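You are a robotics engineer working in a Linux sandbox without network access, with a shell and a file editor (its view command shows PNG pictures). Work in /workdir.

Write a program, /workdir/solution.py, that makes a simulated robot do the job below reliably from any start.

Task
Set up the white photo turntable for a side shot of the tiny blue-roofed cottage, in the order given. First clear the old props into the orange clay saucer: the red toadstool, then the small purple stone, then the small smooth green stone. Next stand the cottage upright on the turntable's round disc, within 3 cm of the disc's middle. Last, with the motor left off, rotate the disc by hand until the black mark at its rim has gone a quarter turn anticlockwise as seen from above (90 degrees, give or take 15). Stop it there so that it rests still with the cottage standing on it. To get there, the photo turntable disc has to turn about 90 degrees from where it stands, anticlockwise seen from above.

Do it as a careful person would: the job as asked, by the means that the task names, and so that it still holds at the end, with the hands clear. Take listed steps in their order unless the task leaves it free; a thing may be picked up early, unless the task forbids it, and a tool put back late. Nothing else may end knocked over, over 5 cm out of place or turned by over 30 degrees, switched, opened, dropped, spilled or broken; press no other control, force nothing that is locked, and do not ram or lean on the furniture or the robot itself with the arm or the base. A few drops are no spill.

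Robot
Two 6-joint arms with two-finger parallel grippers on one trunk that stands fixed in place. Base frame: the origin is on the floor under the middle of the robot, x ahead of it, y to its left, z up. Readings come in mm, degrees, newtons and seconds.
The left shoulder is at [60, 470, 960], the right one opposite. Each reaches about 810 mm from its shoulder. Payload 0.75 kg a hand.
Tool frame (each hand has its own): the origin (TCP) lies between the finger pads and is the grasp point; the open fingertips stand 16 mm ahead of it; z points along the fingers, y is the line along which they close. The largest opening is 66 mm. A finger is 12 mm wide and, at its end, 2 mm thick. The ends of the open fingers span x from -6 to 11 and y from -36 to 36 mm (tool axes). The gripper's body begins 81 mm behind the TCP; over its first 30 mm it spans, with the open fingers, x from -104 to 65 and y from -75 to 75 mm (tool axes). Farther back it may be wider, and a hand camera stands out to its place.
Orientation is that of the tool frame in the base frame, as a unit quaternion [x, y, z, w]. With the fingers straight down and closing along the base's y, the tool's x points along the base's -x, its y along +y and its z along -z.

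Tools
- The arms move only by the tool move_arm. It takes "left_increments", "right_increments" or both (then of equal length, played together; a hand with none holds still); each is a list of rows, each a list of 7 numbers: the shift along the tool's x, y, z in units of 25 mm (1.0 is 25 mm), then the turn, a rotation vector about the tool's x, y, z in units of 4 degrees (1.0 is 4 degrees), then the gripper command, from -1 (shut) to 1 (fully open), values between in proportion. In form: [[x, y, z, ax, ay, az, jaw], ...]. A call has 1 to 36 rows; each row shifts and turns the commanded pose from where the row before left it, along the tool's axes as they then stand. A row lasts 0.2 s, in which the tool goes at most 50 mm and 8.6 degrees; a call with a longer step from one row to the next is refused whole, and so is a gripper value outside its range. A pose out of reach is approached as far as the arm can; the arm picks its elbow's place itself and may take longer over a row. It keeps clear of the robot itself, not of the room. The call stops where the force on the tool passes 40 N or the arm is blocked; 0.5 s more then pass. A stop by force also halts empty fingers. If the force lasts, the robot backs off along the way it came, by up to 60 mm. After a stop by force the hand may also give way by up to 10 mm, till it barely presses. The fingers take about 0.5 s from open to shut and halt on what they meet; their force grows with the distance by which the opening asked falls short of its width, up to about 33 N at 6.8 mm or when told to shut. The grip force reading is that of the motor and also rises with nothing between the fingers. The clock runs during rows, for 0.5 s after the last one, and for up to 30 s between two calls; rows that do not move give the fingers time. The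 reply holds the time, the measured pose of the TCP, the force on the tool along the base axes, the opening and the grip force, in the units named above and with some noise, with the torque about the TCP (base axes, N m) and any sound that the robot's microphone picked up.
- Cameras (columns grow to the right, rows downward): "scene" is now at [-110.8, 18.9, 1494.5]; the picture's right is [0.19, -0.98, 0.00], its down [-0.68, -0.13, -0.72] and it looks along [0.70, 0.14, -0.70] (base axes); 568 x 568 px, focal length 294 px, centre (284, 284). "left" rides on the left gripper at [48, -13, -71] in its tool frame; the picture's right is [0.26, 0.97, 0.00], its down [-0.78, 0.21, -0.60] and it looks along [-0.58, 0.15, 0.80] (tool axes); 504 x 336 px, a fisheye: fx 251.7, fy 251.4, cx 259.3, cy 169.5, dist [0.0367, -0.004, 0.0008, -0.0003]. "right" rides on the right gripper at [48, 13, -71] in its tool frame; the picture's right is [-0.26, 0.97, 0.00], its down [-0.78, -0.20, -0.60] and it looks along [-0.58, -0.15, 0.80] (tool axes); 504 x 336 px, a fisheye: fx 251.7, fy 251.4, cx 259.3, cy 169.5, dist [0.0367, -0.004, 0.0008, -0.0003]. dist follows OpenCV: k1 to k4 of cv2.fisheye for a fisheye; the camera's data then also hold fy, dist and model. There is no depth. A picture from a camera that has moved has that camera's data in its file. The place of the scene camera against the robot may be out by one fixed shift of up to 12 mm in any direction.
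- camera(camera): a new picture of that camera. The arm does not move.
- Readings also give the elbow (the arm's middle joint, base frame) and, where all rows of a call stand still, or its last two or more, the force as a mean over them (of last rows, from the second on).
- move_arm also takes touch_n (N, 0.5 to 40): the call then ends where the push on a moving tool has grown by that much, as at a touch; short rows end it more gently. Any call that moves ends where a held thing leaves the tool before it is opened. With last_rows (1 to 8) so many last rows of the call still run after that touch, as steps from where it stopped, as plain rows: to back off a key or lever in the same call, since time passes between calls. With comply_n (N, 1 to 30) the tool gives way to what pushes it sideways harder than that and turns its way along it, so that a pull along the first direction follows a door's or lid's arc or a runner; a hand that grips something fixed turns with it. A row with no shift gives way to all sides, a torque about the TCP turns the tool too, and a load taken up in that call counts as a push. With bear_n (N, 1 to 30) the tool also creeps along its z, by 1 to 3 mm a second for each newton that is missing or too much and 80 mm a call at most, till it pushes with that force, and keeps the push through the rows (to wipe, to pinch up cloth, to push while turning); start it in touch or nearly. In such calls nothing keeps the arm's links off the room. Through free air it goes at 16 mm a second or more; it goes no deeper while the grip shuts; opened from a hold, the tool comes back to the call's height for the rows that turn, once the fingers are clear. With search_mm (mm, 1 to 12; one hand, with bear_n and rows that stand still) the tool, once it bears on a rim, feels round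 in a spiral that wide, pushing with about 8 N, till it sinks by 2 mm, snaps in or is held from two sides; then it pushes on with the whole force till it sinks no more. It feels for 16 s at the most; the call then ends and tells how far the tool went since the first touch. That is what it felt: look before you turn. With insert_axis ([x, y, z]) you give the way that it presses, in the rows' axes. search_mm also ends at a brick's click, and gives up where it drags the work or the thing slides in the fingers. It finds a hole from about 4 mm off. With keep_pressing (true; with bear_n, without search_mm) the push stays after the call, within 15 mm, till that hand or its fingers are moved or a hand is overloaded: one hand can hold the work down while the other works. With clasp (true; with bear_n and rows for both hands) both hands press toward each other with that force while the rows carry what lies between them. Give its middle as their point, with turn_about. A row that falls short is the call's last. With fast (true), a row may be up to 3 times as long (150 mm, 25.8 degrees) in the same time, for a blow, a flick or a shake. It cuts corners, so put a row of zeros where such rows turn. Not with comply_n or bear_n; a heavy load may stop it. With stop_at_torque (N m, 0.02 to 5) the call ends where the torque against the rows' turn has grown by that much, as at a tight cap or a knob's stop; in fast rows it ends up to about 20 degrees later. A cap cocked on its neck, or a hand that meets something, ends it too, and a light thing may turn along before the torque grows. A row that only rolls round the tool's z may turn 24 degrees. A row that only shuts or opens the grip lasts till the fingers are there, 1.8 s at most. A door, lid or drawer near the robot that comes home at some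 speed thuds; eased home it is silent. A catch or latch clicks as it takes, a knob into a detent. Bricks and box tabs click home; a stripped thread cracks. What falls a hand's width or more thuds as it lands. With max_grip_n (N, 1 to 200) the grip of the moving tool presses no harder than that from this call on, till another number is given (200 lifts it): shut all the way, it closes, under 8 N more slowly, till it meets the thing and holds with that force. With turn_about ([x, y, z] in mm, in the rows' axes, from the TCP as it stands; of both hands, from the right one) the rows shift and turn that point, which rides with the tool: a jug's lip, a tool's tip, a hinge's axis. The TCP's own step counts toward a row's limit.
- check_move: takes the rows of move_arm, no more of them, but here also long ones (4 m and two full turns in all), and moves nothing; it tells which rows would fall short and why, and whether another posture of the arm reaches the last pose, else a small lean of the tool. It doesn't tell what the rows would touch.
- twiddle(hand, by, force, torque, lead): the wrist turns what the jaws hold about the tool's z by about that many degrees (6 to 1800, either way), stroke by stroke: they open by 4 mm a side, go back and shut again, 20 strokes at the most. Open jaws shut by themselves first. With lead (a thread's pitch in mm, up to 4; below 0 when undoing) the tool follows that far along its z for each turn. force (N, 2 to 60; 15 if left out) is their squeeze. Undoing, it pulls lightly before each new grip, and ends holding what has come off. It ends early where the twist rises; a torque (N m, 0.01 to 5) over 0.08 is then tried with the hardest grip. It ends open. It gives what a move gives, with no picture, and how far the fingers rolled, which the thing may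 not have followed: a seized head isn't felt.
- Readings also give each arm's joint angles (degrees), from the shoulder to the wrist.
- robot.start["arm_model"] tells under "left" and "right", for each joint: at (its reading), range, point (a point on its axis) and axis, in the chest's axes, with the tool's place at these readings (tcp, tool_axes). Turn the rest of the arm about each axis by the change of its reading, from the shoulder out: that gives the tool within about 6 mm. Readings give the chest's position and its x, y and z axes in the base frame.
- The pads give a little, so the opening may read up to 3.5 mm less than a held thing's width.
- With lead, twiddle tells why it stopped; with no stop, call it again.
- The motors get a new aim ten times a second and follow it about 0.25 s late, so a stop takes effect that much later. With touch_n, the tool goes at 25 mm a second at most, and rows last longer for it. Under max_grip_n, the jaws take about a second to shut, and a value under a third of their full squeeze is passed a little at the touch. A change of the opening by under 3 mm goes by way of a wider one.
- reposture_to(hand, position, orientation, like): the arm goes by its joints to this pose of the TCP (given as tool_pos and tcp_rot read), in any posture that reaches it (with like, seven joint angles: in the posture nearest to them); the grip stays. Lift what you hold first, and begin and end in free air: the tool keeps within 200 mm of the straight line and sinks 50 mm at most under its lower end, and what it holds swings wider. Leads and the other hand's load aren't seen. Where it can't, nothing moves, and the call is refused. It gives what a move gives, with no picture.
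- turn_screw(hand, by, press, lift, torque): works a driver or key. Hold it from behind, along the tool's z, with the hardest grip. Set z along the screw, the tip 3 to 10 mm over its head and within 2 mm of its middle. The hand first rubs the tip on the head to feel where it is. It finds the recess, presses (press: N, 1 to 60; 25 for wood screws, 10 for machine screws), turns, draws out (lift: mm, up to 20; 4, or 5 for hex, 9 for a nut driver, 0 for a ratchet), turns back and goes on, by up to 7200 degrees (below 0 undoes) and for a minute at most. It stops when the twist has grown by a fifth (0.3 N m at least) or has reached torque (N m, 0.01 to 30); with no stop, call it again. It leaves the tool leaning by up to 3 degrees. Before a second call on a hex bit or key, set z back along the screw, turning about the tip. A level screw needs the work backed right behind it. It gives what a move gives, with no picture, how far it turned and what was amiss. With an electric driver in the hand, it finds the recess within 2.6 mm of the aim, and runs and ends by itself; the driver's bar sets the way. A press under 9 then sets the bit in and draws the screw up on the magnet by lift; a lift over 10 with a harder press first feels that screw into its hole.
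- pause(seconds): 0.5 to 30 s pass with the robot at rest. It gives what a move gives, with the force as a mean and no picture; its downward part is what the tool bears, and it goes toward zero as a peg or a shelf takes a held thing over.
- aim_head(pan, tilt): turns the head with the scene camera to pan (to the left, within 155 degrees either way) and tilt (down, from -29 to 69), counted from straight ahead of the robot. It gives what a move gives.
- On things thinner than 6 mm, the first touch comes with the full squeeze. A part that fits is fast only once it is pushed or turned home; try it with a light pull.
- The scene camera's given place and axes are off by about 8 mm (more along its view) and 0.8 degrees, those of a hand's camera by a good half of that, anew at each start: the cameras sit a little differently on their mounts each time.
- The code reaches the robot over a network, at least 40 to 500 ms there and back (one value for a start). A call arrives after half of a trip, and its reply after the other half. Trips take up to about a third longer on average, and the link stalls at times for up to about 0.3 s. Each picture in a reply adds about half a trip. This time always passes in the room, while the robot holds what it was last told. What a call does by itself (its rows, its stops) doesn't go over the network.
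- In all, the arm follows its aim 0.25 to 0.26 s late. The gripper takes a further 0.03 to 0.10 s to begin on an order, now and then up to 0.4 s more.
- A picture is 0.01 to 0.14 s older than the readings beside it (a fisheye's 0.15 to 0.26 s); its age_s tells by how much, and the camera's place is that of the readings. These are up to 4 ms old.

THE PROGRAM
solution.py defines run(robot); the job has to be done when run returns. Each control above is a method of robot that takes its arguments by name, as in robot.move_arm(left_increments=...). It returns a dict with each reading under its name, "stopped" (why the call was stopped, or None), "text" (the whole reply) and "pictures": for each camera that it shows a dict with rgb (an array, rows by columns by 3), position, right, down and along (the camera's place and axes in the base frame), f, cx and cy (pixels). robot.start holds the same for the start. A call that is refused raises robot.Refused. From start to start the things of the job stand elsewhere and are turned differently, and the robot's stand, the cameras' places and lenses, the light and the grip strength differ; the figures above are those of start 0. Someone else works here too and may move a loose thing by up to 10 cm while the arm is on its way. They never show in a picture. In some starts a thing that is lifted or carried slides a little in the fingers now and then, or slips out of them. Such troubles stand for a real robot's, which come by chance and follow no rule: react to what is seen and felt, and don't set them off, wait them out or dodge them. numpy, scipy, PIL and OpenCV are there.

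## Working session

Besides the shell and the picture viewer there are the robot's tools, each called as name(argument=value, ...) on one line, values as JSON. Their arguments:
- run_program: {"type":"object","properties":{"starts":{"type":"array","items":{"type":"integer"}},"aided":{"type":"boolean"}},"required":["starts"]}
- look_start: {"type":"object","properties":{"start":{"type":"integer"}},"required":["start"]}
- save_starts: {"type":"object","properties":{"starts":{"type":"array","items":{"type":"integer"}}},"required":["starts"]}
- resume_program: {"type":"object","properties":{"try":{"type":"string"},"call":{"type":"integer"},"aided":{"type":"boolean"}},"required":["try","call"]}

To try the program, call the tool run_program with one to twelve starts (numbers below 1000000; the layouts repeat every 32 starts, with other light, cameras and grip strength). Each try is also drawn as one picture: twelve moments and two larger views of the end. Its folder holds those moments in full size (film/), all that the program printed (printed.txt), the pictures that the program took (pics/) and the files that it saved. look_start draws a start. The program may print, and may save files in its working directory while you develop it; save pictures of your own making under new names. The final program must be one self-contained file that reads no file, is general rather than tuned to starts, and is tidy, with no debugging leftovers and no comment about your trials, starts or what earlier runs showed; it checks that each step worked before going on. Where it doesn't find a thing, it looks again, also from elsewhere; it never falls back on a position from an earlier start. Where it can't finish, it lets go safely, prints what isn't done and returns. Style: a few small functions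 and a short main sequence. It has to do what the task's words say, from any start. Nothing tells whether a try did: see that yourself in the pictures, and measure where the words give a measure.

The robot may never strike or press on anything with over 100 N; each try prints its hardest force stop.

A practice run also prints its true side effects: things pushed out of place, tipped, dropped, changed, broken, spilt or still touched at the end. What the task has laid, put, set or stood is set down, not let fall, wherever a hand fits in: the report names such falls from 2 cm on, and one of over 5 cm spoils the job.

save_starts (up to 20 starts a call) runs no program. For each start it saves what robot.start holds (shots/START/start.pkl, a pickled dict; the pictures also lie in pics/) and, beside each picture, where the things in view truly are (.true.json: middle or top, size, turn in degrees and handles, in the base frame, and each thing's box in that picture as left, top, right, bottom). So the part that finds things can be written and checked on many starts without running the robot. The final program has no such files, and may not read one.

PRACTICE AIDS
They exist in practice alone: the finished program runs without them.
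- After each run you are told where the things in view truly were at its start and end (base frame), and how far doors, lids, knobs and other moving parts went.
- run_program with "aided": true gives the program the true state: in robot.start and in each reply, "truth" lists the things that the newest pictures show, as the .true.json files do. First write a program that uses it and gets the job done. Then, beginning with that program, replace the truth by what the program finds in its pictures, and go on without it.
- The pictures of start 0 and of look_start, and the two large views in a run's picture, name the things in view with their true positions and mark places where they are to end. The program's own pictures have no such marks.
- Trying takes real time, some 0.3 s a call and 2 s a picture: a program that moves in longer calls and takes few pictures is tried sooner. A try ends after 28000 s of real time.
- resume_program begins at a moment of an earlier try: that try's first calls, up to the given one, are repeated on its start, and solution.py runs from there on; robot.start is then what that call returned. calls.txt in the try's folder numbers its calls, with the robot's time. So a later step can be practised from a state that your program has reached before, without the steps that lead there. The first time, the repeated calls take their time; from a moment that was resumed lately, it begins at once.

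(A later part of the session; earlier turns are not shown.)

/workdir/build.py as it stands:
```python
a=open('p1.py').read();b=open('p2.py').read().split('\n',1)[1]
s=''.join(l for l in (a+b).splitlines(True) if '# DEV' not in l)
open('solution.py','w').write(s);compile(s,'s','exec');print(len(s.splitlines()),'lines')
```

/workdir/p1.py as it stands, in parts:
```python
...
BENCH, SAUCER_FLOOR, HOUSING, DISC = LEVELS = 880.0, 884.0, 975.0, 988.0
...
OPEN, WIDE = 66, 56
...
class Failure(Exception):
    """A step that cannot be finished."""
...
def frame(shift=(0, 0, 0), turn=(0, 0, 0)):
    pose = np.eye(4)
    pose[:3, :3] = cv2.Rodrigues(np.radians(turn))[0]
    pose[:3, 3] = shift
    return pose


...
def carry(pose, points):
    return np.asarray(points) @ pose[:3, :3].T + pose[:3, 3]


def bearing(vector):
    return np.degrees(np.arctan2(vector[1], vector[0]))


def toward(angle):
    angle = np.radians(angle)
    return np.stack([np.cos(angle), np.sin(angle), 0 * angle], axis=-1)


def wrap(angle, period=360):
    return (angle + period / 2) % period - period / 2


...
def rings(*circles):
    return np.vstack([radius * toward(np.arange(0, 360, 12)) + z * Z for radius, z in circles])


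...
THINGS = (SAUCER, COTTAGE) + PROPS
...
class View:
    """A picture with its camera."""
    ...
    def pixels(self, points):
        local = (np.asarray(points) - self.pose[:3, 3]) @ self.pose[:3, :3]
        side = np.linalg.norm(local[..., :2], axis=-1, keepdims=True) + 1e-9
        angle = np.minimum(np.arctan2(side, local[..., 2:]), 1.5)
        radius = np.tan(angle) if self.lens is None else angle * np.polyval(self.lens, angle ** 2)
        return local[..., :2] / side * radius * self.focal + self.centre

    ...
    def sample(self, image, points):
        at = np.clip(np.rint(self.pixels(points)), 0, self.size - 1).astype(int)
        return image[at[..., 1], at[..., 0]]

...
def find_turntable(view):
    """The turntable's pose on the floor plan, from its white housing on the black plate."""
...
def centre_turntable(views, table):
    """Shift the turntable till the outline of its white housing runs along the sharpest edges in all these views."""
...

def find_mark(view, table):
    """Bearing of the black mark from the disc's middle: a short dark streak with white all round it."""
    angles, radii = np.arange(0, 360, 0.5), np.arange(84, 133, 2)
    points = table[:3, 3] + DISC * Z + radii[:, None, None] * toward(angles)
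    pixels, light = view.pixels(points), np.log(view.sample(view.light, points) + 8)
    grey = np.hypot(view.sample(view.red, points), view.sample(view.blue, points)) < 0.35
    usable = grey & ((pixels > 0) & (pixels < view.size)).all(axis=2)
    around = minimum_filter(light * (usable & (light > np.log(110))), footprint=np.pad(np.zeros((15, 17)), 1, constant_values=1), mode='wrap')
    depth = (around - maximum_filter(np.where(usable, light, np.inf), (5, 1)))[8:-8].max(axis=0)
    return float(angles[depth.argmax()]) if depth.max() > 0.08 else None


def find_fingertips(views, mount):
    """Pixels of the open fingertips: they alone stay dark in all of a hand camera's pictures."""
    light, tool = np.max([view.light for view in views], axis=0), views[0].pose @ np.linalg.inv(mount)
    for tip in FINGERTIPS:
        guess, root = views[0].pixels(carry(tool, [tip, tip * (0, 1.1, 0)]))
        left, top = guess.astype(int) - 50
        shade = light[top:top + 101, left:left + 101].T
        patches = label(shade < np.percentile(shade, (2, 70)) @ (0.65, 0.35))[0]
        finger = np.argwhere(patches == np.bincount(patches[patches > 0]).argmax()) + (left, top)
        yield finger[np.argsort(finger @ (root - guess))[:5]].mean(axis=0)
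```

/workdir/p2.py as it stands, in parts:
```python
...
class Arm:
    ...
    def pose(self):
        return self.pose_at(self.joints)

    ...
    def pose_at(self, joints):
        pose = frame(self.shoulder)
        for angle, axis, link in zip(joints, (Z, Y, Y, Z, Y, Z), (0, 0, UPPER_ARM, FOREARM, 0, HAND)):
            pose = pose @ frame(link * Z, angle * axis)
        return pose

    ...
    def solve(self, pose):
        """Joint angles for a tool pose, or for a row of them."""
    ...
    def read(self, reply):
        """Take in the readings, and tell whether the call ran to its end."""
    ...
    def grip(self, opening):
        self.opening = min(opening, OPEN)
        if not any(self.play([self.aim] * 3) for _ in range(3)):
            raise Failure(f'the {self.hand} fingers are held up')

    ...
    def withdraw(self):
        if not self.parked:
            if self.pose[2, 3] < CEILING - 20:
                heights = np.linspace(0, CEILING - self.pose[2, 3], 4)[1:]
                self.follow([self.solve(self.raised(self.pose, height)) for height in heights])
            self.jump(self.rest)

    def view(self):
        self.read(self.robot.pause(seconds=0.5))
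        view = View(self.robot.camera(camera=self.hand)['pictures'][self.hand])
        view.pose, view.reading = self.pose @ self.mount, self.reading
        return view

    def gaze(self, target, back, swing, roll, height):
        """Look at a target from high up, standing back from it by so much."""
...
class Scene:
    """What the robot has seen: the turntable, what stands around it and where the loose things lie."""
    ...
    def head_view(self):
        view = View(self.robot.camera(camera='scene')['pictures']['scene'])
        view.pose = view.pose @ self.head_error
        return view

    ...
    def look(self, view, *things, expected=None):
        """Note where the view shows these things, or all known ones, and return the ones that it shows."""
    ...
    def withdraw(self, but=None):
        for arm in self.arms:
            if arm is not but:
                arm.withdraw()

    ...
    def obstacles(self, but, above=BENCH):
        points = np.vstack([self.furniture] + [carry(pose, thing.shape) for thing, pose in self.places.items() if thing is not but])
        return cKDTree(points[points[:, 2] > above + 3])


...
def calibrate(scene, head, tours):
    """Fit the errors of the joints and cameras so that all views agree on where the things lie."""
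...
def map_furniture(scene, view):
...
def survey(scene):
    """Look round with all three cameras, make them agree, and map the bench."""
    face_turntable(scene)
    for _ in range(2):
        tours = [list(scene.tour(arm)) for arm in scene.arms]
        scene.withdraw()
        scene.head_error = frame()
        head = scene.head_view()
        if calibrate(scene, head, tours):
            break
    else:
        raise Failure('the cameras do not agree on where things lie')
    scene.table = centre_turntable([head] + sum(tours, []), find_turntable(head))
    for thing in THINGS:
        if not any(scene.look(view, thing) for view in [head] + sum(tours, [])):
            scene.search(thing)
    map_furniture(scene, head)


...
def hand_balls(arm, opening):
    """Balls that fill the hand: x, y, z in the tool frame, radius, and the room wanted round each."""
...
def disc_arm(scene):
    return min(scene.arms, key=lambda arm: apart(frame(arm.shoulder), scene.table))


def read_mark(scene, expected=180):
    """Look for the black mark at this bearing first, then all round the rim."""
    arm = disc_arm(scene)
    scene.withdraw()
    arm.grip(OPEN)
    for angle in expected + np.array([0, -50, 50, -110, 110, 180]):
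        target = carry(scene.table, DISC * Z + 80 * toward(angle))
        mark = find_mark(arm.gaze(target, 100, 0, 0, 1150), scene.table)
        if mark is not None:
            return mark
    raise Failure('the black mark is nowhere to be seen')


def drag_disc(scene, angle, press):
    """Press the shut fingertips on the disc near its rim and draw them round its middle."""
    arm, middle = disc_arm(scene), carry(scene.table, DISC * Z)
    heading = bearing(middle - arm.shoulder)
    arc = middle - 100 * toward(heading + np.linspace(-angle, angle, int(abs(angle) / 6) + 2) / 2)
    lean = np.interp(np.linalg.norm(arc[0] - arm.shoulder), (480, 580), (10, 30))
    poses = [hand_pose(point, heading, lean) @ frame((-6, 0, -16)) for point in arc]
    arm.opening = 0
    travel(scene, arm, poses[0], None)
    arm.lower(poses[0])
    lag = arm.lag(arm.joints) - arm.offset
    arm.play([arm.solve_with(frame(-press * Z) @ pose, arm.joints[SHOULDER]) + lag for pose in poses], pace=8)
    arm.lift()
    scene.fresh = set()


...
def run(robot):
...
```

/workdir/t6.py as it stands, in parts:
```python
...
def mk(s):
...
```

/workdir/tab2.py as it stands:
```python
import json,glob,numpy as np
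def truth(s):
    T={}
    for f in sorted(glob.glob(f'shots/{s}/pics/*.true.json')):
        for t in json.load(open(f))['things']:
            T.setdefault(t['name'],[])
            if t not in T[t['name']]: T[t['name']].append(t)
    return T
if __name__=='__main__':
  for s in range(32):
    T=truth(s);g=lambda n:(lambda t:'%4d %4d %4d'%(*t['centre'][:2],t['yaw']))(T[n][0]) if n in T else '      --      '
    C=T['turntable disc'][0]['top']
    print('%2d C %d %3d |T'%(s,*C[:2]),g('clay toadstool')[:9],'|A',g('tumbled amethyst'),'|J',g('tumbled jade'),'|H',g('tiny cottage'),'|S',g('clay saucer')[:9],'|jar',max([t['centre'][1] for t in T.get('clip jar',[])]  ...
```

```bash
cd /workdir && cat > replay.py <<'E'
"""Rebuild the survey of an unaided run from its pictures."""
from p2 import *
import p2,pickle,types,glob,json,sys,os
np.set_printoptions(precision=1,suppress=True,linewidth=200)
def pic(f):
    d=json.load(open(f[:-4]+'.json'));d['rgb']=cv2.imread(f)[...,::-1];return d
def load(run):
    s=run.split('start')[1];st=pickle.load(open(f'shots/{s}/start.pkl' if os.path.exists(f'shots/{s}') else 'shots/0/start.pkl','rb'))
    sc=Scene(types.SimpleNamespace(start=st));A={a.hand:a for a in sc.arms};M={h:a.mount for h,a in A.items()}
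    V=[]
    for f in sorted(glob.glob(f'runs/{run}/pics/*.png'),key=lambda f:int(f.split('/')[-1].split('_')[0]))[3:]:
        v=View(pic(f));v.cam=f[:-4].split('_')[-1];v.f=f;v.given=v.pose
        if v.cam!='scene': v.reading=A[v.cam].solve(v.pose@np.linalg.inv(M[v.cam]))
        V.append(v)
    sc.table=find_turntable(V[0]);print('table',sc.table[:2,3])
    tours=[V[1:7],V[7:12]];head=V[12]
    print('agree',calibrate(sc,head,tours),[a.offset for a in sc.arms])
    t=find_turntable(head);sc.table=centre_turntable([head]+sum(tours,[]),t);print('table',t[:2,3],sc.table[:2,3],bearing(t[:,0]))
    for v in V: v.pose=v.given@sc.head_error if v.cam=='scene' else A[v.cam].pose_at(v.reading+A[v.cam].offset)@A[v.cam].mount
    for th in THINGS:
        any(sc.look(v,th) for v in [head]+sum(tours,[]));print(th.name,sc.places.get(th,frame())[:3,3])
    map_furniture(sc,head)
    return sc,V
if __name__=='__main__':
  out=[]
  for r in sys.argv[1:]:
    sc,V=load(r);row=[]
    for v in V[13:16]:
        print(find_mark(v,sc.table))
        im=cv2.imread(v.f)
        for p in v.pixels(carry(sc.table,rings((125,DISC),(100,DISC)))): cv2.circle(im,tuple(np.rint(p).astype(int)),1,(0,0,255),-1)
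        row.append(im)
    out.append(np.hstack(row))
  cv2.imwrite('v/a.png',np.vstack(out))
E
python replay.py 019_start323 019_start325
```

```text
table [432. 124.]
agree True [array([ 0.6, -0.1, -0.1, -1.9, -1.3, -1.1]), array([ 0.3,  0. ,  0.1, -0.4, -2.2, -0.1])]
table [448. 114.] [447.1 117. ] -1.0
saucer [ 362.1 -158.9  880. ]
cottage [ 462.9 -144.9  880. ]
red toadstool [471.4  86.1 988. ]
purple stone [398.6 172.5 988. ]
green stone [ 322.3 -255.8  880. ]
None
None
None
table [430. 226.]
agree True [array([ 0.9,  0.1,  0.2, -2.7, -0.5, -1.8]), array([-0.7,  0.1,  0.1,  1.5,  0.5,  1.9])]
table [440. 220.] [440. 218.] 0.0
saucer [320.7 -21.2 880. ]
cottage [ 447.3 -169.   880. ]
red toadstool [384.1 191.1 988. ]
purple stone [383.3 239.1 988. ]
green stone [ 442.  -259.2  880. ]
None
None
None
```

View /workdir/v/a.png

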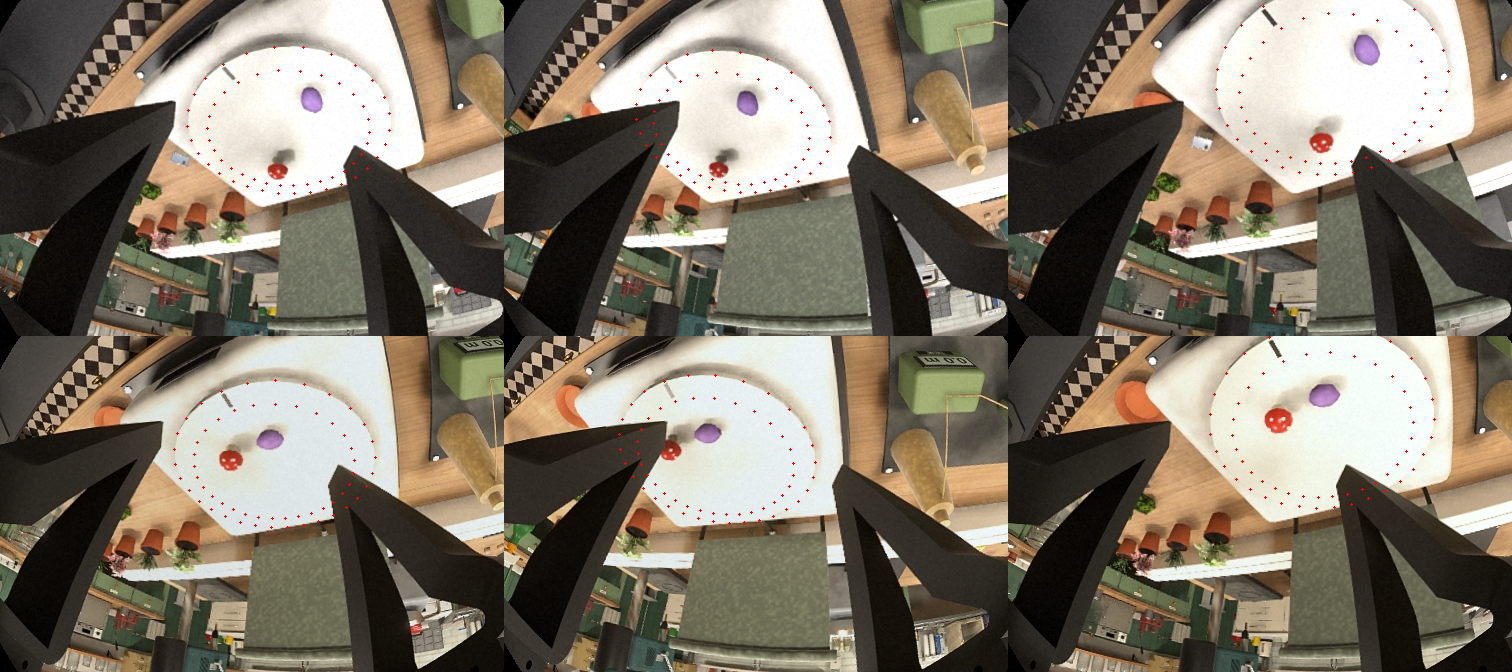

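```bash
cd /workdir && cat > t40.py <<'E'
from replay import *
S=[]
for r in '019_start323','019_start325':
    sc,V=load(r)
    for v in V[1:]: S.append((r,v.f,pic(v.f),v.pose,sc.table,180.))
    v=V[13];angles,radii=np.arange(174,186.1,1),np.arange(88,133,2)
    P=sc.table[:3,3]+DISC*Z+radii[:,None,None]*toward(angles)
    print(np.c_[radii,v.sample(v.light,P)].astype(int))
pickle.dump(S,open('mark_a.pkl','wb'))
E
python t40.py; ls runs/*/log.pkl | wc -l; du -sh runs; grep -l find_mark t*.py
```

```text
table [432. 124.]
agree True [array([ 0.6, -0.1, -0.1, -1.9, -1.3, -1.1]), array([ 0.3,  0. ,  0.1, -0.4, -2.2, -0.1])]
table [448. 114.] [447.1 117. ] -1.0
saucer [ 362.1 -158.9  880. ]
cottage [ 462.9 -144.9  880. ]
red toadstool [471.4  86.1 988. ]
purple stone [398.6 172.5 988. ]
green stone [ 322.3 -255.8  880. ]
[[ 88 250 252 252 249 249 250 249 250 250 250 251 250 251]
 [ 90 251 251 251 249 249 249 249 251 251 251 250 247 248]
 [ 92 252 249 248 248 251 251 249 251 251 251 250 248 250]
 [ 94 253 250 248 249 249 249 250 253 253 251 250 250 251]
 [ 96 252 249 250 252 250 251 253 252 252 252 253 251 250]
 [ 98 254 251 252 253 251 251 248 250 250 253 252 251 252]
 [100 251 252 254 254 251 252 252 254 252 251 251 252 253]
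 [102 252 251 253 252 252 252 253 254 251 250 252 252 254]
 [104 251 251 252 250 249 248 250 248 252 250 252 254 254]
 [106 252 251 253 252 243 210 172 180 241 250 251 254 253]
 [108 253 253 254 253 248 201 131 174 252 252 253 253 253]
 [110 254 254 252 252 250 159 136 221 253 254 254 254 254]
 [112 254 254 252 253 249 198 140 182 245 254 254 251 252]
 [114 254 253 253 254 248 200 135 180 252 252 253 254 253]
 [116 254 253 254 254 247 193 136 200 248 252 254 254 254]
 [118 253 252 254 254 253 186 138 207 250 254 254 254 253]
 [120 251 252 254 254 253 172 144 207 254 254 254 254 254]
 [122 254 254 253 253 253 228 193 202 253 253 254 254 254]
 [124 246 246 246 248 249 249 246 248 249 238 225 234 252]
 [126 146 150 160 158 158 157 163 166 174 179 168 174 154]
 [128 137 141 141 140 143 152 164 170 166 171 161 179 179]
 [130 149 151 160 169 179 182 189 186 187 187 193 201 213]
 [132 161 169 182 188 189 201 213 214 214 205 207 218 223]]
table [430. 226.]
agree True [array([ 0.9,  0.1,  0.2, -2.7, -0.5, -1.8]), array([-0.7,  0.1,  0.1,  1.5,  0.5,  1.9])]
table [440. 220.] [440. 218.] 0.0
saucer [320.7 -21.2 880. ]
cottage [ 447.3 -169.   880. ]
red toadstool [384.1 191.1 988. ]
purple stone [383.3 239.1 988. ]
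green stone [ 442.  -259.2  880. ]
[[ 88 231 231 230 230 231 233 230 229 228 231 231 231 230]
 [ 90 229 230 231 231 230 230 229 230 229 229 231 231 231]
 [ 92 229 230 233 233 233 231 231 231 232 231 232 232 233]
 [ 94 231 231 232 232 232 233 232 232 231 230 232 232 231]
 [ 96 232 230 230 232 232 233 232 231 230 230 231 230 229]
 [ 98 232 231 230 230 231 230 231 231 231 230 230 230 231]
 [100 231 230 230 230 230 230 230 231 230 231 232 232 232]
 [102 230 231 230 230 231 232 230 231 231 229 230 231 230]
 [104 229 232 231 231 231 225 207 220 229 230 231 231 231]
 [106 231 232 232 230 228 210 142 152 215 231 231 229 232]
 [108 230 231 231 230 229 198 137 159 218 228 228 229 230]
 [110 231 231 230 229 229 213 130 152 214 229 228 229 229]
 [112 231 231 231 231 227 209 128 169 220 231 228 229 231]
 [114 231 231 230 230 231 196 124 149 228 229 229 230 230]
 [116 231 232 232 230 231 216 133 176 229 231 231 230 229]
 [118 233 233 231 232 232 203 130 148 229 232 231 231 230]
 [120 232 231 231 232 232 206 120 168 228 231 229 232 231]
 [122 231 230 231 231 231 227 183 201 230 232 230 230 230]
 [124 212 222 202 212 219 224 212 213 207 204 197 208 205]
 [126 153 157 158 143 144 149 160 153 145 137 127 126 138]
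 [128 149 147 143 137 138 140 138 137 136 132 136 145 156]
 [130 147 149 144 147 149 158 169 166 157 151 152 163 183]
 [132 157 153 158 158 172 178 187 191 189 177 174 183 195]]
54
2.8G	runs
t14.py
t9.py
```

```bash
cd /workdir && cat > t41.py <<'E'
from p1 import *
import pickle,glob,sys,collections
def polar(view,table):
    angles, radii = np.arange(0, 360, 0.5), np.arange(80, 141, 2)
    points = table[:3, 3] + DISC * Z + radii[:, None, None] * toward(angles)
    pixels=view.pixels(points)
    return view.sample(view.light, points).astype(np.uint8),(np.hypot(view.sample(view.red, points), view.sample(view.blue, points))*100).clip(0,255).astype(np.uint8),((pixels > 0) & (pixels < view.size)).all(axis=2)
out=[]
for r,f,pic,pose,table,t in pickle.load(open('mark_a.pkl','rb')):
    v=View(pic);v.pose=pose;out.append((r,f,v.lens is None,t,polar(v,table)))
for f in sorted(glob.glob('runs/*/log.pkl')):
    L=pickle.load(open(f,'rb'))
    if not isinstance(L,dict) or L.get('table') is None: continue
    for i,(pic,pose,T) in enumerate(L['views']):
        if i<3: continue
        v=View(pic);v.pose=pose;out.append((f.split('/')[1],i,v.lens is None,180+T['photo turntable disc']['now'],polar(v,L['table'])))
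pickle.dump(out,open('mark_b.pkl','wb'));print(len(out))
E
python t41.py; cat > t42.py <<'E'
from p1 import *
import pickle,collections
S=pickle.load(open('mark_b.pkl','rb'));angles=np.arange(0,360,.5)
def old(L,C,I):
    L,C,I=L[2:27],C[2:27],I[2:27]
    light=np.log(L+8.);usable=(C<35)&I
    around = minimum_filter(light * (usable & (light > np.log(110))), footprint=np.pad(np.zeros((15, 17)), 1, constant_values=1), mode='wrap')
    return (around - maximum_filter(np.where(usable, light, np.inf), (5, 1)))[8:-8].max(axis=0)
def new(w,gate,lo=90,hi=122):
  def f(L,C,I):
    light=np.log(L+8.);usable=(C<35)&I
    fp=np.pad(np.zeros((15, w)), 1, constant_values=1);fp[11:]=0
    around = minimum_filter(light * (usable & (light > np.log(110))), footprint=fp, mode='wrap')
    d=(around - maximum_filter(np.where(usable, light, np.inf), (5, 1)))
    if gate:
        fp=np.zeros((17,w+2));fp[-1]=1
        d=np.where(minimum_filter(L,footprint=fp,mode='wrap')>gate,d,-1)
    return d[13:20].max(axis=0)
  return f
for n,f in ('old',old),('17',new(17,0)),('13',new(13,0)),('11',new(11,0)),('13g',new(13,60)),('11g',new(11,60)):
    ok=[];bad=[]
    for r,i,head,t,P in S:
        d=f(*P)
        if d.max()>0.05: (ok if abs(wrap(angles[d.argmax()]-t))<6 else bad).append((round(d.max(),2),head,r,i))
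    print(n,[(th,sum(o[0]>th and not o[1] for o in ok),sum(o[0]>th and o[1] for o in ok),sum(o[0]>th for o in bad)) for th in (0.08,0.12,0.2)],sorted(bad)[-4:])
E
python t42.py
```

```text
2351
old [(0.08, np.int64(433), np.int64(36), np.int64(7)), (0.12, np.int64(392), np.int64(23), np.int64(4)), (0.2, np.int64(333), np.int64(11), np.int64(3))] [(np.float64(0.16), False, '013_start109', 10), (np.float64(0.21), False, '010_start77', 3), (np.float64(0.21), False, '010_start77', 10), (np.float64(0.36), False, '013_start109', 31)]
17 [(0.08, np.int64(830), np.int64(379), np.int64(99)), (0.12, np.int64(779), np.int64(349), np.int64(90)), (0.2, np.int64(662), np.int64(231), np.int64(68))] [(np.float64(1.32), False, '014_start130', 40), (np.float64(1.35), False, '016_start204', 43), (np.float64(1.38), False, '016_start204', 20), (np.float64(1.39), False, '014_start134', 16)]
13 [(0.08, np.int64(800), np.int64(376), np.int64(70)), (0.12, np.int64(737), np.int64(319), np.int64(63)), (0.2, np.int64(608), np.int64(220), np.int64(37))] [(np.float64(0.85), False, '010_start77', 3), (np.float64(0.85), False, '013_start119', 38), (np.float64(1.05), False, '013_start109', 31), (np.float64(1.17), False, '013_start109', 3)]
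11 [(0.08, np.int64(752), np.int64(334), np.int64(60)), (0.12, np.int64(676), np.int64(285), np.int64(49)), (0.2, np.int64(580), np.int64(169), np.int64(19))] [(np.float64(0.67), False, '016_start193', 45), (np.float64(0.85), False, '010_start77', 3), (np.float64(1.05), False, '013_start109', 31), (np.float64(1.17), False, '013_start109', 3)]
13g [(0.08, np.int64(798), np.int64(376), np.int64(52)), (0.12, np.int64(735), np.int64(319), np.int64(46)), (0.2, np.int64(606), np.int64(220), np.int64(20))] [(np.float64(0.49), False, '012_start95', 21), (np.float64(0.85), False, '010_start77', 3), (np.float64(1.05), False, '013_start109', 31), (np.float64(1.17), False, '013_start109', 3)]
11g [(0.08, np.int64(750), np.int64(334), np.int64(50)), (0.12, np.int64(674), np.int64(285), np.int64(41)), (0.2, np.int64(578), np.int64(169), np.int64(12))] [(np.float64(0.44), False, '013_start109', 4), (np.float64(0.85), False, '010_start77', 3), (np.float64(1.05), False, '013_start109', 31), (np.float64(1.17), False, '013_start109', 3)]
```

```bash
cd /workdir && cat > t43.py <<'E'
exec(open('t42.py').read().split('for n,f in')[0])
f=new(15,60);bad=[]
print('head views',sum(s[2] for s in S))
for r,i,head,t,P in S:
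    d=f(*P)
    if d.max()>0.1 and abs(wrap(angles[d.argmax()]-t))>6: bad.append((float(round(d.max(),2)),head,r,i,float(angles[d.argmax()]),round(t)))
print(collections.Counter(b[2] for b in bad))
ims=[];cache={}
for b in bad:
    if b[2] in('010_start77','013_start109'): continue
    if isinstance(b[3],str): print(b);continue
    if b[2] not in cache: cache={b[2]:pickle.load(open(f'runs/{b[2]}/log.pkl','rb'))}
    L=cache[b[2]];pic,pose,T=L['views'][b[3]];v=View(pic);v.pose=pose
    p=v.pixels(L['table'][:3,3]+DISC*Z+113*toward(b[4]))
    im=cv2.resize(cv2.getRectSubPix(pic['rgb'][...,::-1].copy(),(60,60),tuple(map(float,p))),None,fx=3,fy=3)
    cv2.putText(im,'%.2f %s %d/%d'%(b[0],'H' if b[1] else '',b[4],b[5]),(2,14),0,0.5,(0,0,255),1);ims.append(im)
ims+=[0*ims[0]]*(-len(ims)%8)
cv2.imwrite('v/a.png',np.vstack([np.hstack(ims[i:i+8]) for i in range(0,len(ims),8)]))
E
python t43.py
```

```text
head views 439
Counter({'010_start77': 21, '013_start109': 13, '014_start129': 2, '016_start223': 2, '018_start275': 2, '009_start0': 1, '010_start87': 1, '010_start95': 1, '012_start95': 1, '013_start100': 1, '013_start108': 1, '013_start119': 1, '013_start127': 1, '014_start159': 1, '016_start193': 1, '016_start219': 1, '018_start264': 1, '018_start271': 1})
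```

View /workdir/v/a.png

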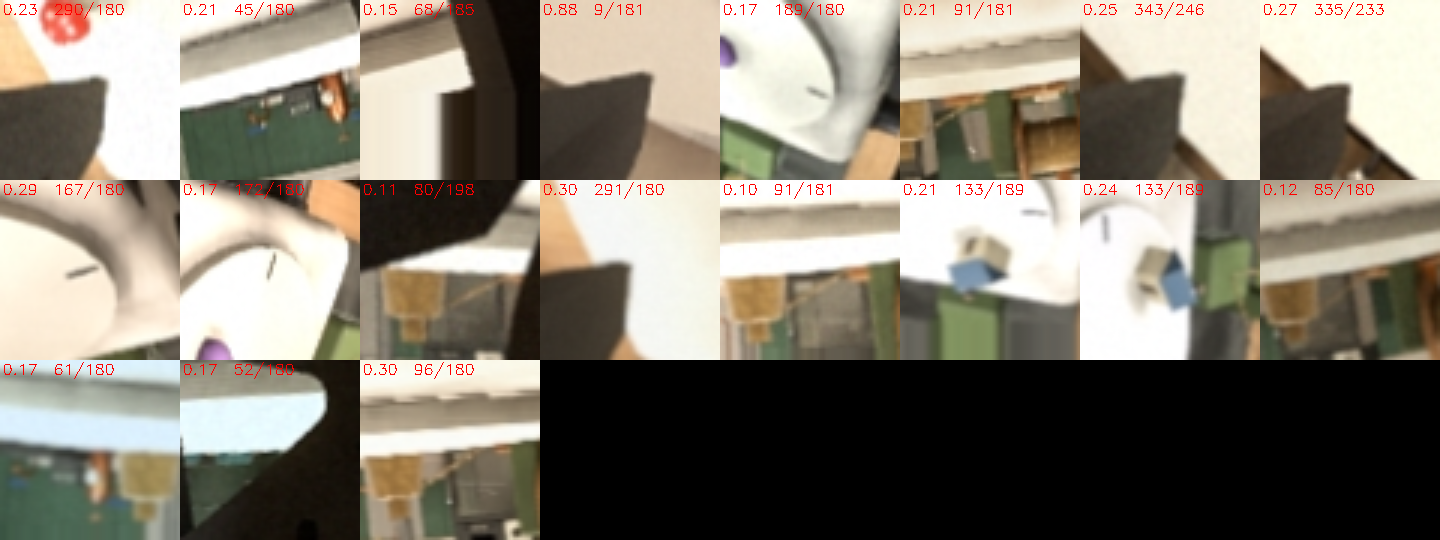

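```bash
cd /workdir && cat > t44.py <<'E'
exec(open('t42.py').read().split('for n,f in')[0])
f=new(15,60);R=collections.defaultdict(lambda:[[],[],0])
for r,i,head,t,P in S:
    d=f(*P);R[r][2]+=head
    if d.max()>0.08: R[r][head].append(wrap(angles[d.argmax()]-t))
for r,(a,h,n) in R.items(): print(r,'hand',len(a),np.round(np.percentile(a or [99],(10,50,90)),1),'head',len(h),'/',n,np.round(np.percentile(h or [99],(0,50,100)),1))
E
python t44.py
```

```text
019_start323 hand 9 [-1.1  0.   0.7] head 1 / 1 [0. 0. 0.]
019_start325 hand 8 [-0.8 -0.2  0.1] head 1 / 1 [-0.5 -0.5 -0.5]
009_start0 hand 8 [-1.2 -0.7 33.5] head 6 / 8 [0.  0.3 0.5]
009_start9 hand 12 [-1.9  0.1  0.6] head 6 / 8 [0.  0.  0.8]
010_start69 hand 11 [-0.6  0.5  1. ] head 7 / 9 [0.8 1.1 1.1]
010_start76 hand 6 [-0.8  0.   0.8] head 11 / 13 [0.5 0.9 0.9]
010_start77 hand 5 [-9.2 -8.  -6.9] head 16 / 16 [-7.4 -7.4 -6.5]
010_start87 hand 9 [-86.    0.5   1.1] head 14 / 16 [1.  1.2 1.2]
010_start95 hand 34 [-1.9 -0.2  0.8] head 14 / 15 [-0.5 -0.2  0.5]
012_start95 hand 7 [-69.4  -1.    0.7] head 4 / 4 [0.  0.  0.1]
013_start100 hand 13 [-1.   1.5  2.4] head 8 / 8 [1.4 1.7 1.9]
013_start108 hand 13 [-0.4  0.3  1.5] head 7 / 8 [1.3 1.3 1.5]
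013_start109 hand 7 [-7.9 -7.  -6.5] head 8 / 8 [-6.5 -6.4 -6. ]
013_start114 hand 8 [-1.3  0.5  1.4] head 9 / 10 [0.9 1.  1. ]
013_start119 hand 12 [-0.9  0.5  1. ] head 10 / 11 [0.4 0.7 0.9]
013_start127 hand 11 [-3.  -1.  -0.8] head 11 / 11 [-1.9 -1.4 -0.5]
014_start129 hand 11 [-8.   0.   0.3] head 10 / 10 [-0.7 -0.   0.4]
014_start130 hand 15 [-0.3  0.5  0.8] head 6 / 8 [-0.5  0.   0. ]
014_start131 hand 7 [-1.7  0.   0.5] head 4 / 4 [-0.4 -0.3  0. ]
014_start134 hand 11 [-1.   0.   0.5] head 4 / 7 [-0.7 -0.5 -0.5]
014_start140 hand 18 [-2.  -0.3  0. ] head 15 / 15 [-0.5 -0.3  0.2]
014_start141 hand 13 [-1.  -0.5 -0.1] head 8 / 8 [-1.1 -0.8  0.4]
014_start155 hand 14 [-2.2 -0.2  1. ] head 6 / 7 [-0.7 -0.2 -0.2]
014_start159 hand 13 [-3.7 -0.5 -0.1] head 11 / 11 [-1.1 -0.2  0. ]
015_start160 hand 10 [-2.1 -0.8  0. ] head 5 / 5 [-0.6 -0.5 -0.1]
015_start162 hand 12 [-1.4  0.1  1. ] head 5 / 5 [0.1 0.5 0.5]
015_start166 hand 11 [-2.  -0.4  0.1] head 5 / 5 [0.  0.1 0.1]
015_start169 hand 11 [-2.  -0.7  0. ] head 5 / 5 [0.3 0.5 0.8]
016_start193 hand 43 [-4.  -0.9 -0. ] head 16 / 17 [0.  0.1 0.2]
016_start195 hand 14 [-0.9  0.   0.9] head 9 / 9 [-0.4  0.   0.5]
016_start204 hand 19 [-2.1 -0.1  0.5] head 8 / 8 [0.1 0.4 0.7]
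016_start215 hand 72 [-1.6  0.4  0.9] head 26 / 27 [-0.1  0.4  0.4]
016_start219 hand 13 [-1.9  0.5  1.4] head 5 / 6 [0.6 1.  1. ]
016_start223 hand 64 [-2.7 -0.8 -0.3] head 24 / 24 [-2.7 -0.3  0.2]
017_start226 hand 37 [-3.  -0.5  0.5] head 7 / 7 [0. 0. 0.]
017_start229 hand 58 [-0.6  0.2  0.7] head 9 / 9 [0.  0.5 0.5]
017_start234 hand 19 [-1.5 -1.  -0.4] head 4 / 4 [-0.5  0.   0. ]
017_start249 hand 19 [-0.6  0.5  1.1] head 4 / 4 [-0.5 -0.2  0. ]
018_start260 hand 16 [-0.9  0.3  1. ] head 8 / 10 [0.2 0.5 0.7]
018_start264 hand 18 [-1.2  0.   0.5] head 9 / 10 [-0.6 -0.5  0. ]
018_start267 hand 16 [-2.2 -0.3  1.1] head 9 / 9 [0.3 0.7 0.7]
018_start270 hand 52 [-1.3 -0.5  0.2] head 15 / 15 [-1.  -0.8 -0.8]
018_start271 hand 16 [-3.2 -0.2  0.1] head 7 / 10 [-1.  -1.   0.5]
018_start275 hand 24 [-1.3  0.2  0.7] head 7 / 9 [-1.2  0.3  1. ]
018_start276 hand 23 [-1.3  0.1  0.6] head 8 / 11 [-0.7  0.1  0.1]
018_start280 hand 23 [-3.6 -0.7  0. ] head 11 / 13 [-0.7 -0.5 -0.1]
```

```bash
cd /workdir && python - <<'E'
s=open('p1.py').read()
a=s.index('def find_mark');b=s.index('def find_fingertips')
s=s[:a]+'''def find_mark(view, table):
    """Bearing of the black mark from the disc's middle, or NaN: a thin dark streak that reaches from the rim into the white."""
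    angles, radii = np.arange(0, 360, 0.5), np.arange(90, 135, 2)
    points = table[:3, 3] + DISC * Z + radii[:, None, None] * toward(angles)
    pixels, light = view.pixels(points), np.log(view.sample(view.light, points) + 8)
    grey = np.hypot(view.sample(view.red, points), view.sample(view.blue, points)) < 0.35
    usable = grey & ((pixels > 0) & (pixels < view.size)).all(axis=2)
    horseshoe = np.pad(np.zeros((10, 15)), ((1, 0), (1, 1)), constant_values=1)
    around = minimum_filter(light * (usable & (light > np.log(110))), footprint=horseshoe, origin=(3, 0), mode='wrap')
    depth = (around - maximum_filter(np.where(usable, light, np.inf), (5, 1)))[8:-8].max(axis=0)
    return angles[depth.argmax()] if depth.max() > 0.08 else np.nan


'''+s[b:]
open('p1.py','w').write(s)
s=open('p2.py').read()
a=s.index('def read_mark');b=s.index('def drag_disc')
s=s[:a]+'''def read_mark(scene, expected=180):
    """Look for the black mark at this bearing first, then all round the rim, till two views agree on it."""
    arm = disc_arm(scene)
    scene.withdraw()
    arm.grip(OPEN)
    marks = [find_mark(scene.head_view(), scene.table)]
    for angle, back in product((0, 50, -50, 110, -110, 180), (100, 40, 170)):
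        target = carry(scene.table, DISC * Z + 90 * toward(expected + angle))
        mark = find_mark(arm.gaze(target, back, 0, 0, 1150), scene.table)
        if any(abs(wrap(mark - other)) < 5 for other in marks):
            return mark
        marks.append(mark)
    raise Failure('the black mark is nowhere to be seen')


'''+s[b:]
open('p2.py','w').write(s)
E
cat > t45.py <<'E'
exec(open('t42.py').read().split('for n,f in')[0])
f=new(15,60)
for (r,fn,pic,pose,table,t),s in zip(pickle.load(open('mark_a.pkl','rb')),S):
    v=View(pic);v.pose=pose;d=f(*s[4]);print(find_mark(v,table),angles[d.argmax()] if d.max()>.08 else None,end=' | ')
E
python t45.py
```

```text
180.0 180.0 | 180.0 180.0 | nan None | nan None | nan None | nan None | nan None | 178.5 178.5 | nan None | 179.5 179.5 | 179.0 179.0 | 180.0 180.0 | 180.0 180.0 | 180.5 180.5 | 180.0 180.0 | 181.5 181.5 | nan None | nan None | 179.5 179.5 | nan None | nan None | nan None | nan None | nan None | nan None | 180.0 180.0 | 179.5 179.5 | 178.5 178.5 | 179.5 179.5 | 180.0 179.5 | 180.5 180.5 | 180.0 180.0 | 180.0 180.0 | nan None | nan None | 300.5 None | 
```

```bash
cd /workdir && python - <<'E'
s=open('p2.py').read()
s=s.replace("for angle, back in product((0, 50, -50, 110, -110, 180), (100, 40, 170)):","for angle, (back, roll) in product((0, 50, -50, 110, -110, 180), ((100, 0), (40, 20), (170, -20))):")
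s=s.replace("arm.gaze(target, back, 0, 0, 1150)","arm.gaze(target, back, 0, roll, 1150)")
s=s.replace("""        if calibrate(scene, head, tours):
            break
""","""        if calibrate(scene, head, tours) and (table := find_turntable(head)) is not None:
            break
""")
s=s.replace("centre_turntable([head] + sum(tours, []), find_turntable(head))","centre_turntable([head] + sum(tours, []), table)")
open('p2.py','w').write(s)
E
cat > t46.py <<'E'
from t6 import *
mn=np.full(6,999.);mx=-mn;worst=0
for s in range(32):
    sc=mk(s);arm=disc_arm(sc);ob=sc.obstacles(None)
    J=[];arm.jump=lambda j:J.append(j);arm.view=lambda:None
    for angle,(back,roll) in product(range(0,360,20),((100,0),(40,20),(170,-20))):
        arm.gaze(carry(sc.table,DISC*Z+90*toward(angle)),back,0,roll,1150)
    J=np.array(J);mn=np.minimum(mn,J.min(0));mx=np.maximum(mx,J.max(0))
    P=np.array([arm.pose_at(j) for j in J]);b=hand_balls(arm,OPEN)
    H=np.einsum('nij,kj->nki', P[:, :3, :3], b[:, :3]) + P[:, None, :3, 3]
    print(s,arm.hand[0],round((ob.query(H)[0]-b[:,3]).min()),end=' | ')
print(mn.round(),mx.round())
E
python t46.py
```

```text
0 l 109 | 1 l 94 | 2 l 118 | 3 l 114 | 4 l 123 | 5 l 79 | 6 l 119 | 7 l 62 | 8 l 124 | 9 l 108 | 10 l 79 | 11 l 94 | 12 l 62 | 13 l 120 | 14 l 84 | 15 l 107 | 16 l 118 | 17 l 62 | 18 l 79 | 19 l 120 | 20 l 118 | 21 l 79 | 22 l 67 | 23 l 107 | 24 l 123 | 25 l 79 | 26 l 79 | 27 l 120 | 28 l 128 | 29 l 110 | 30 l 79 | 31 l 136 | [-55. -28.  34.  -9.  67. -16.] [ -2.  34. 101.   6. 115.  20.]
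```

```bash
cd /workdir && python build.py
```

```text
982 lines
```

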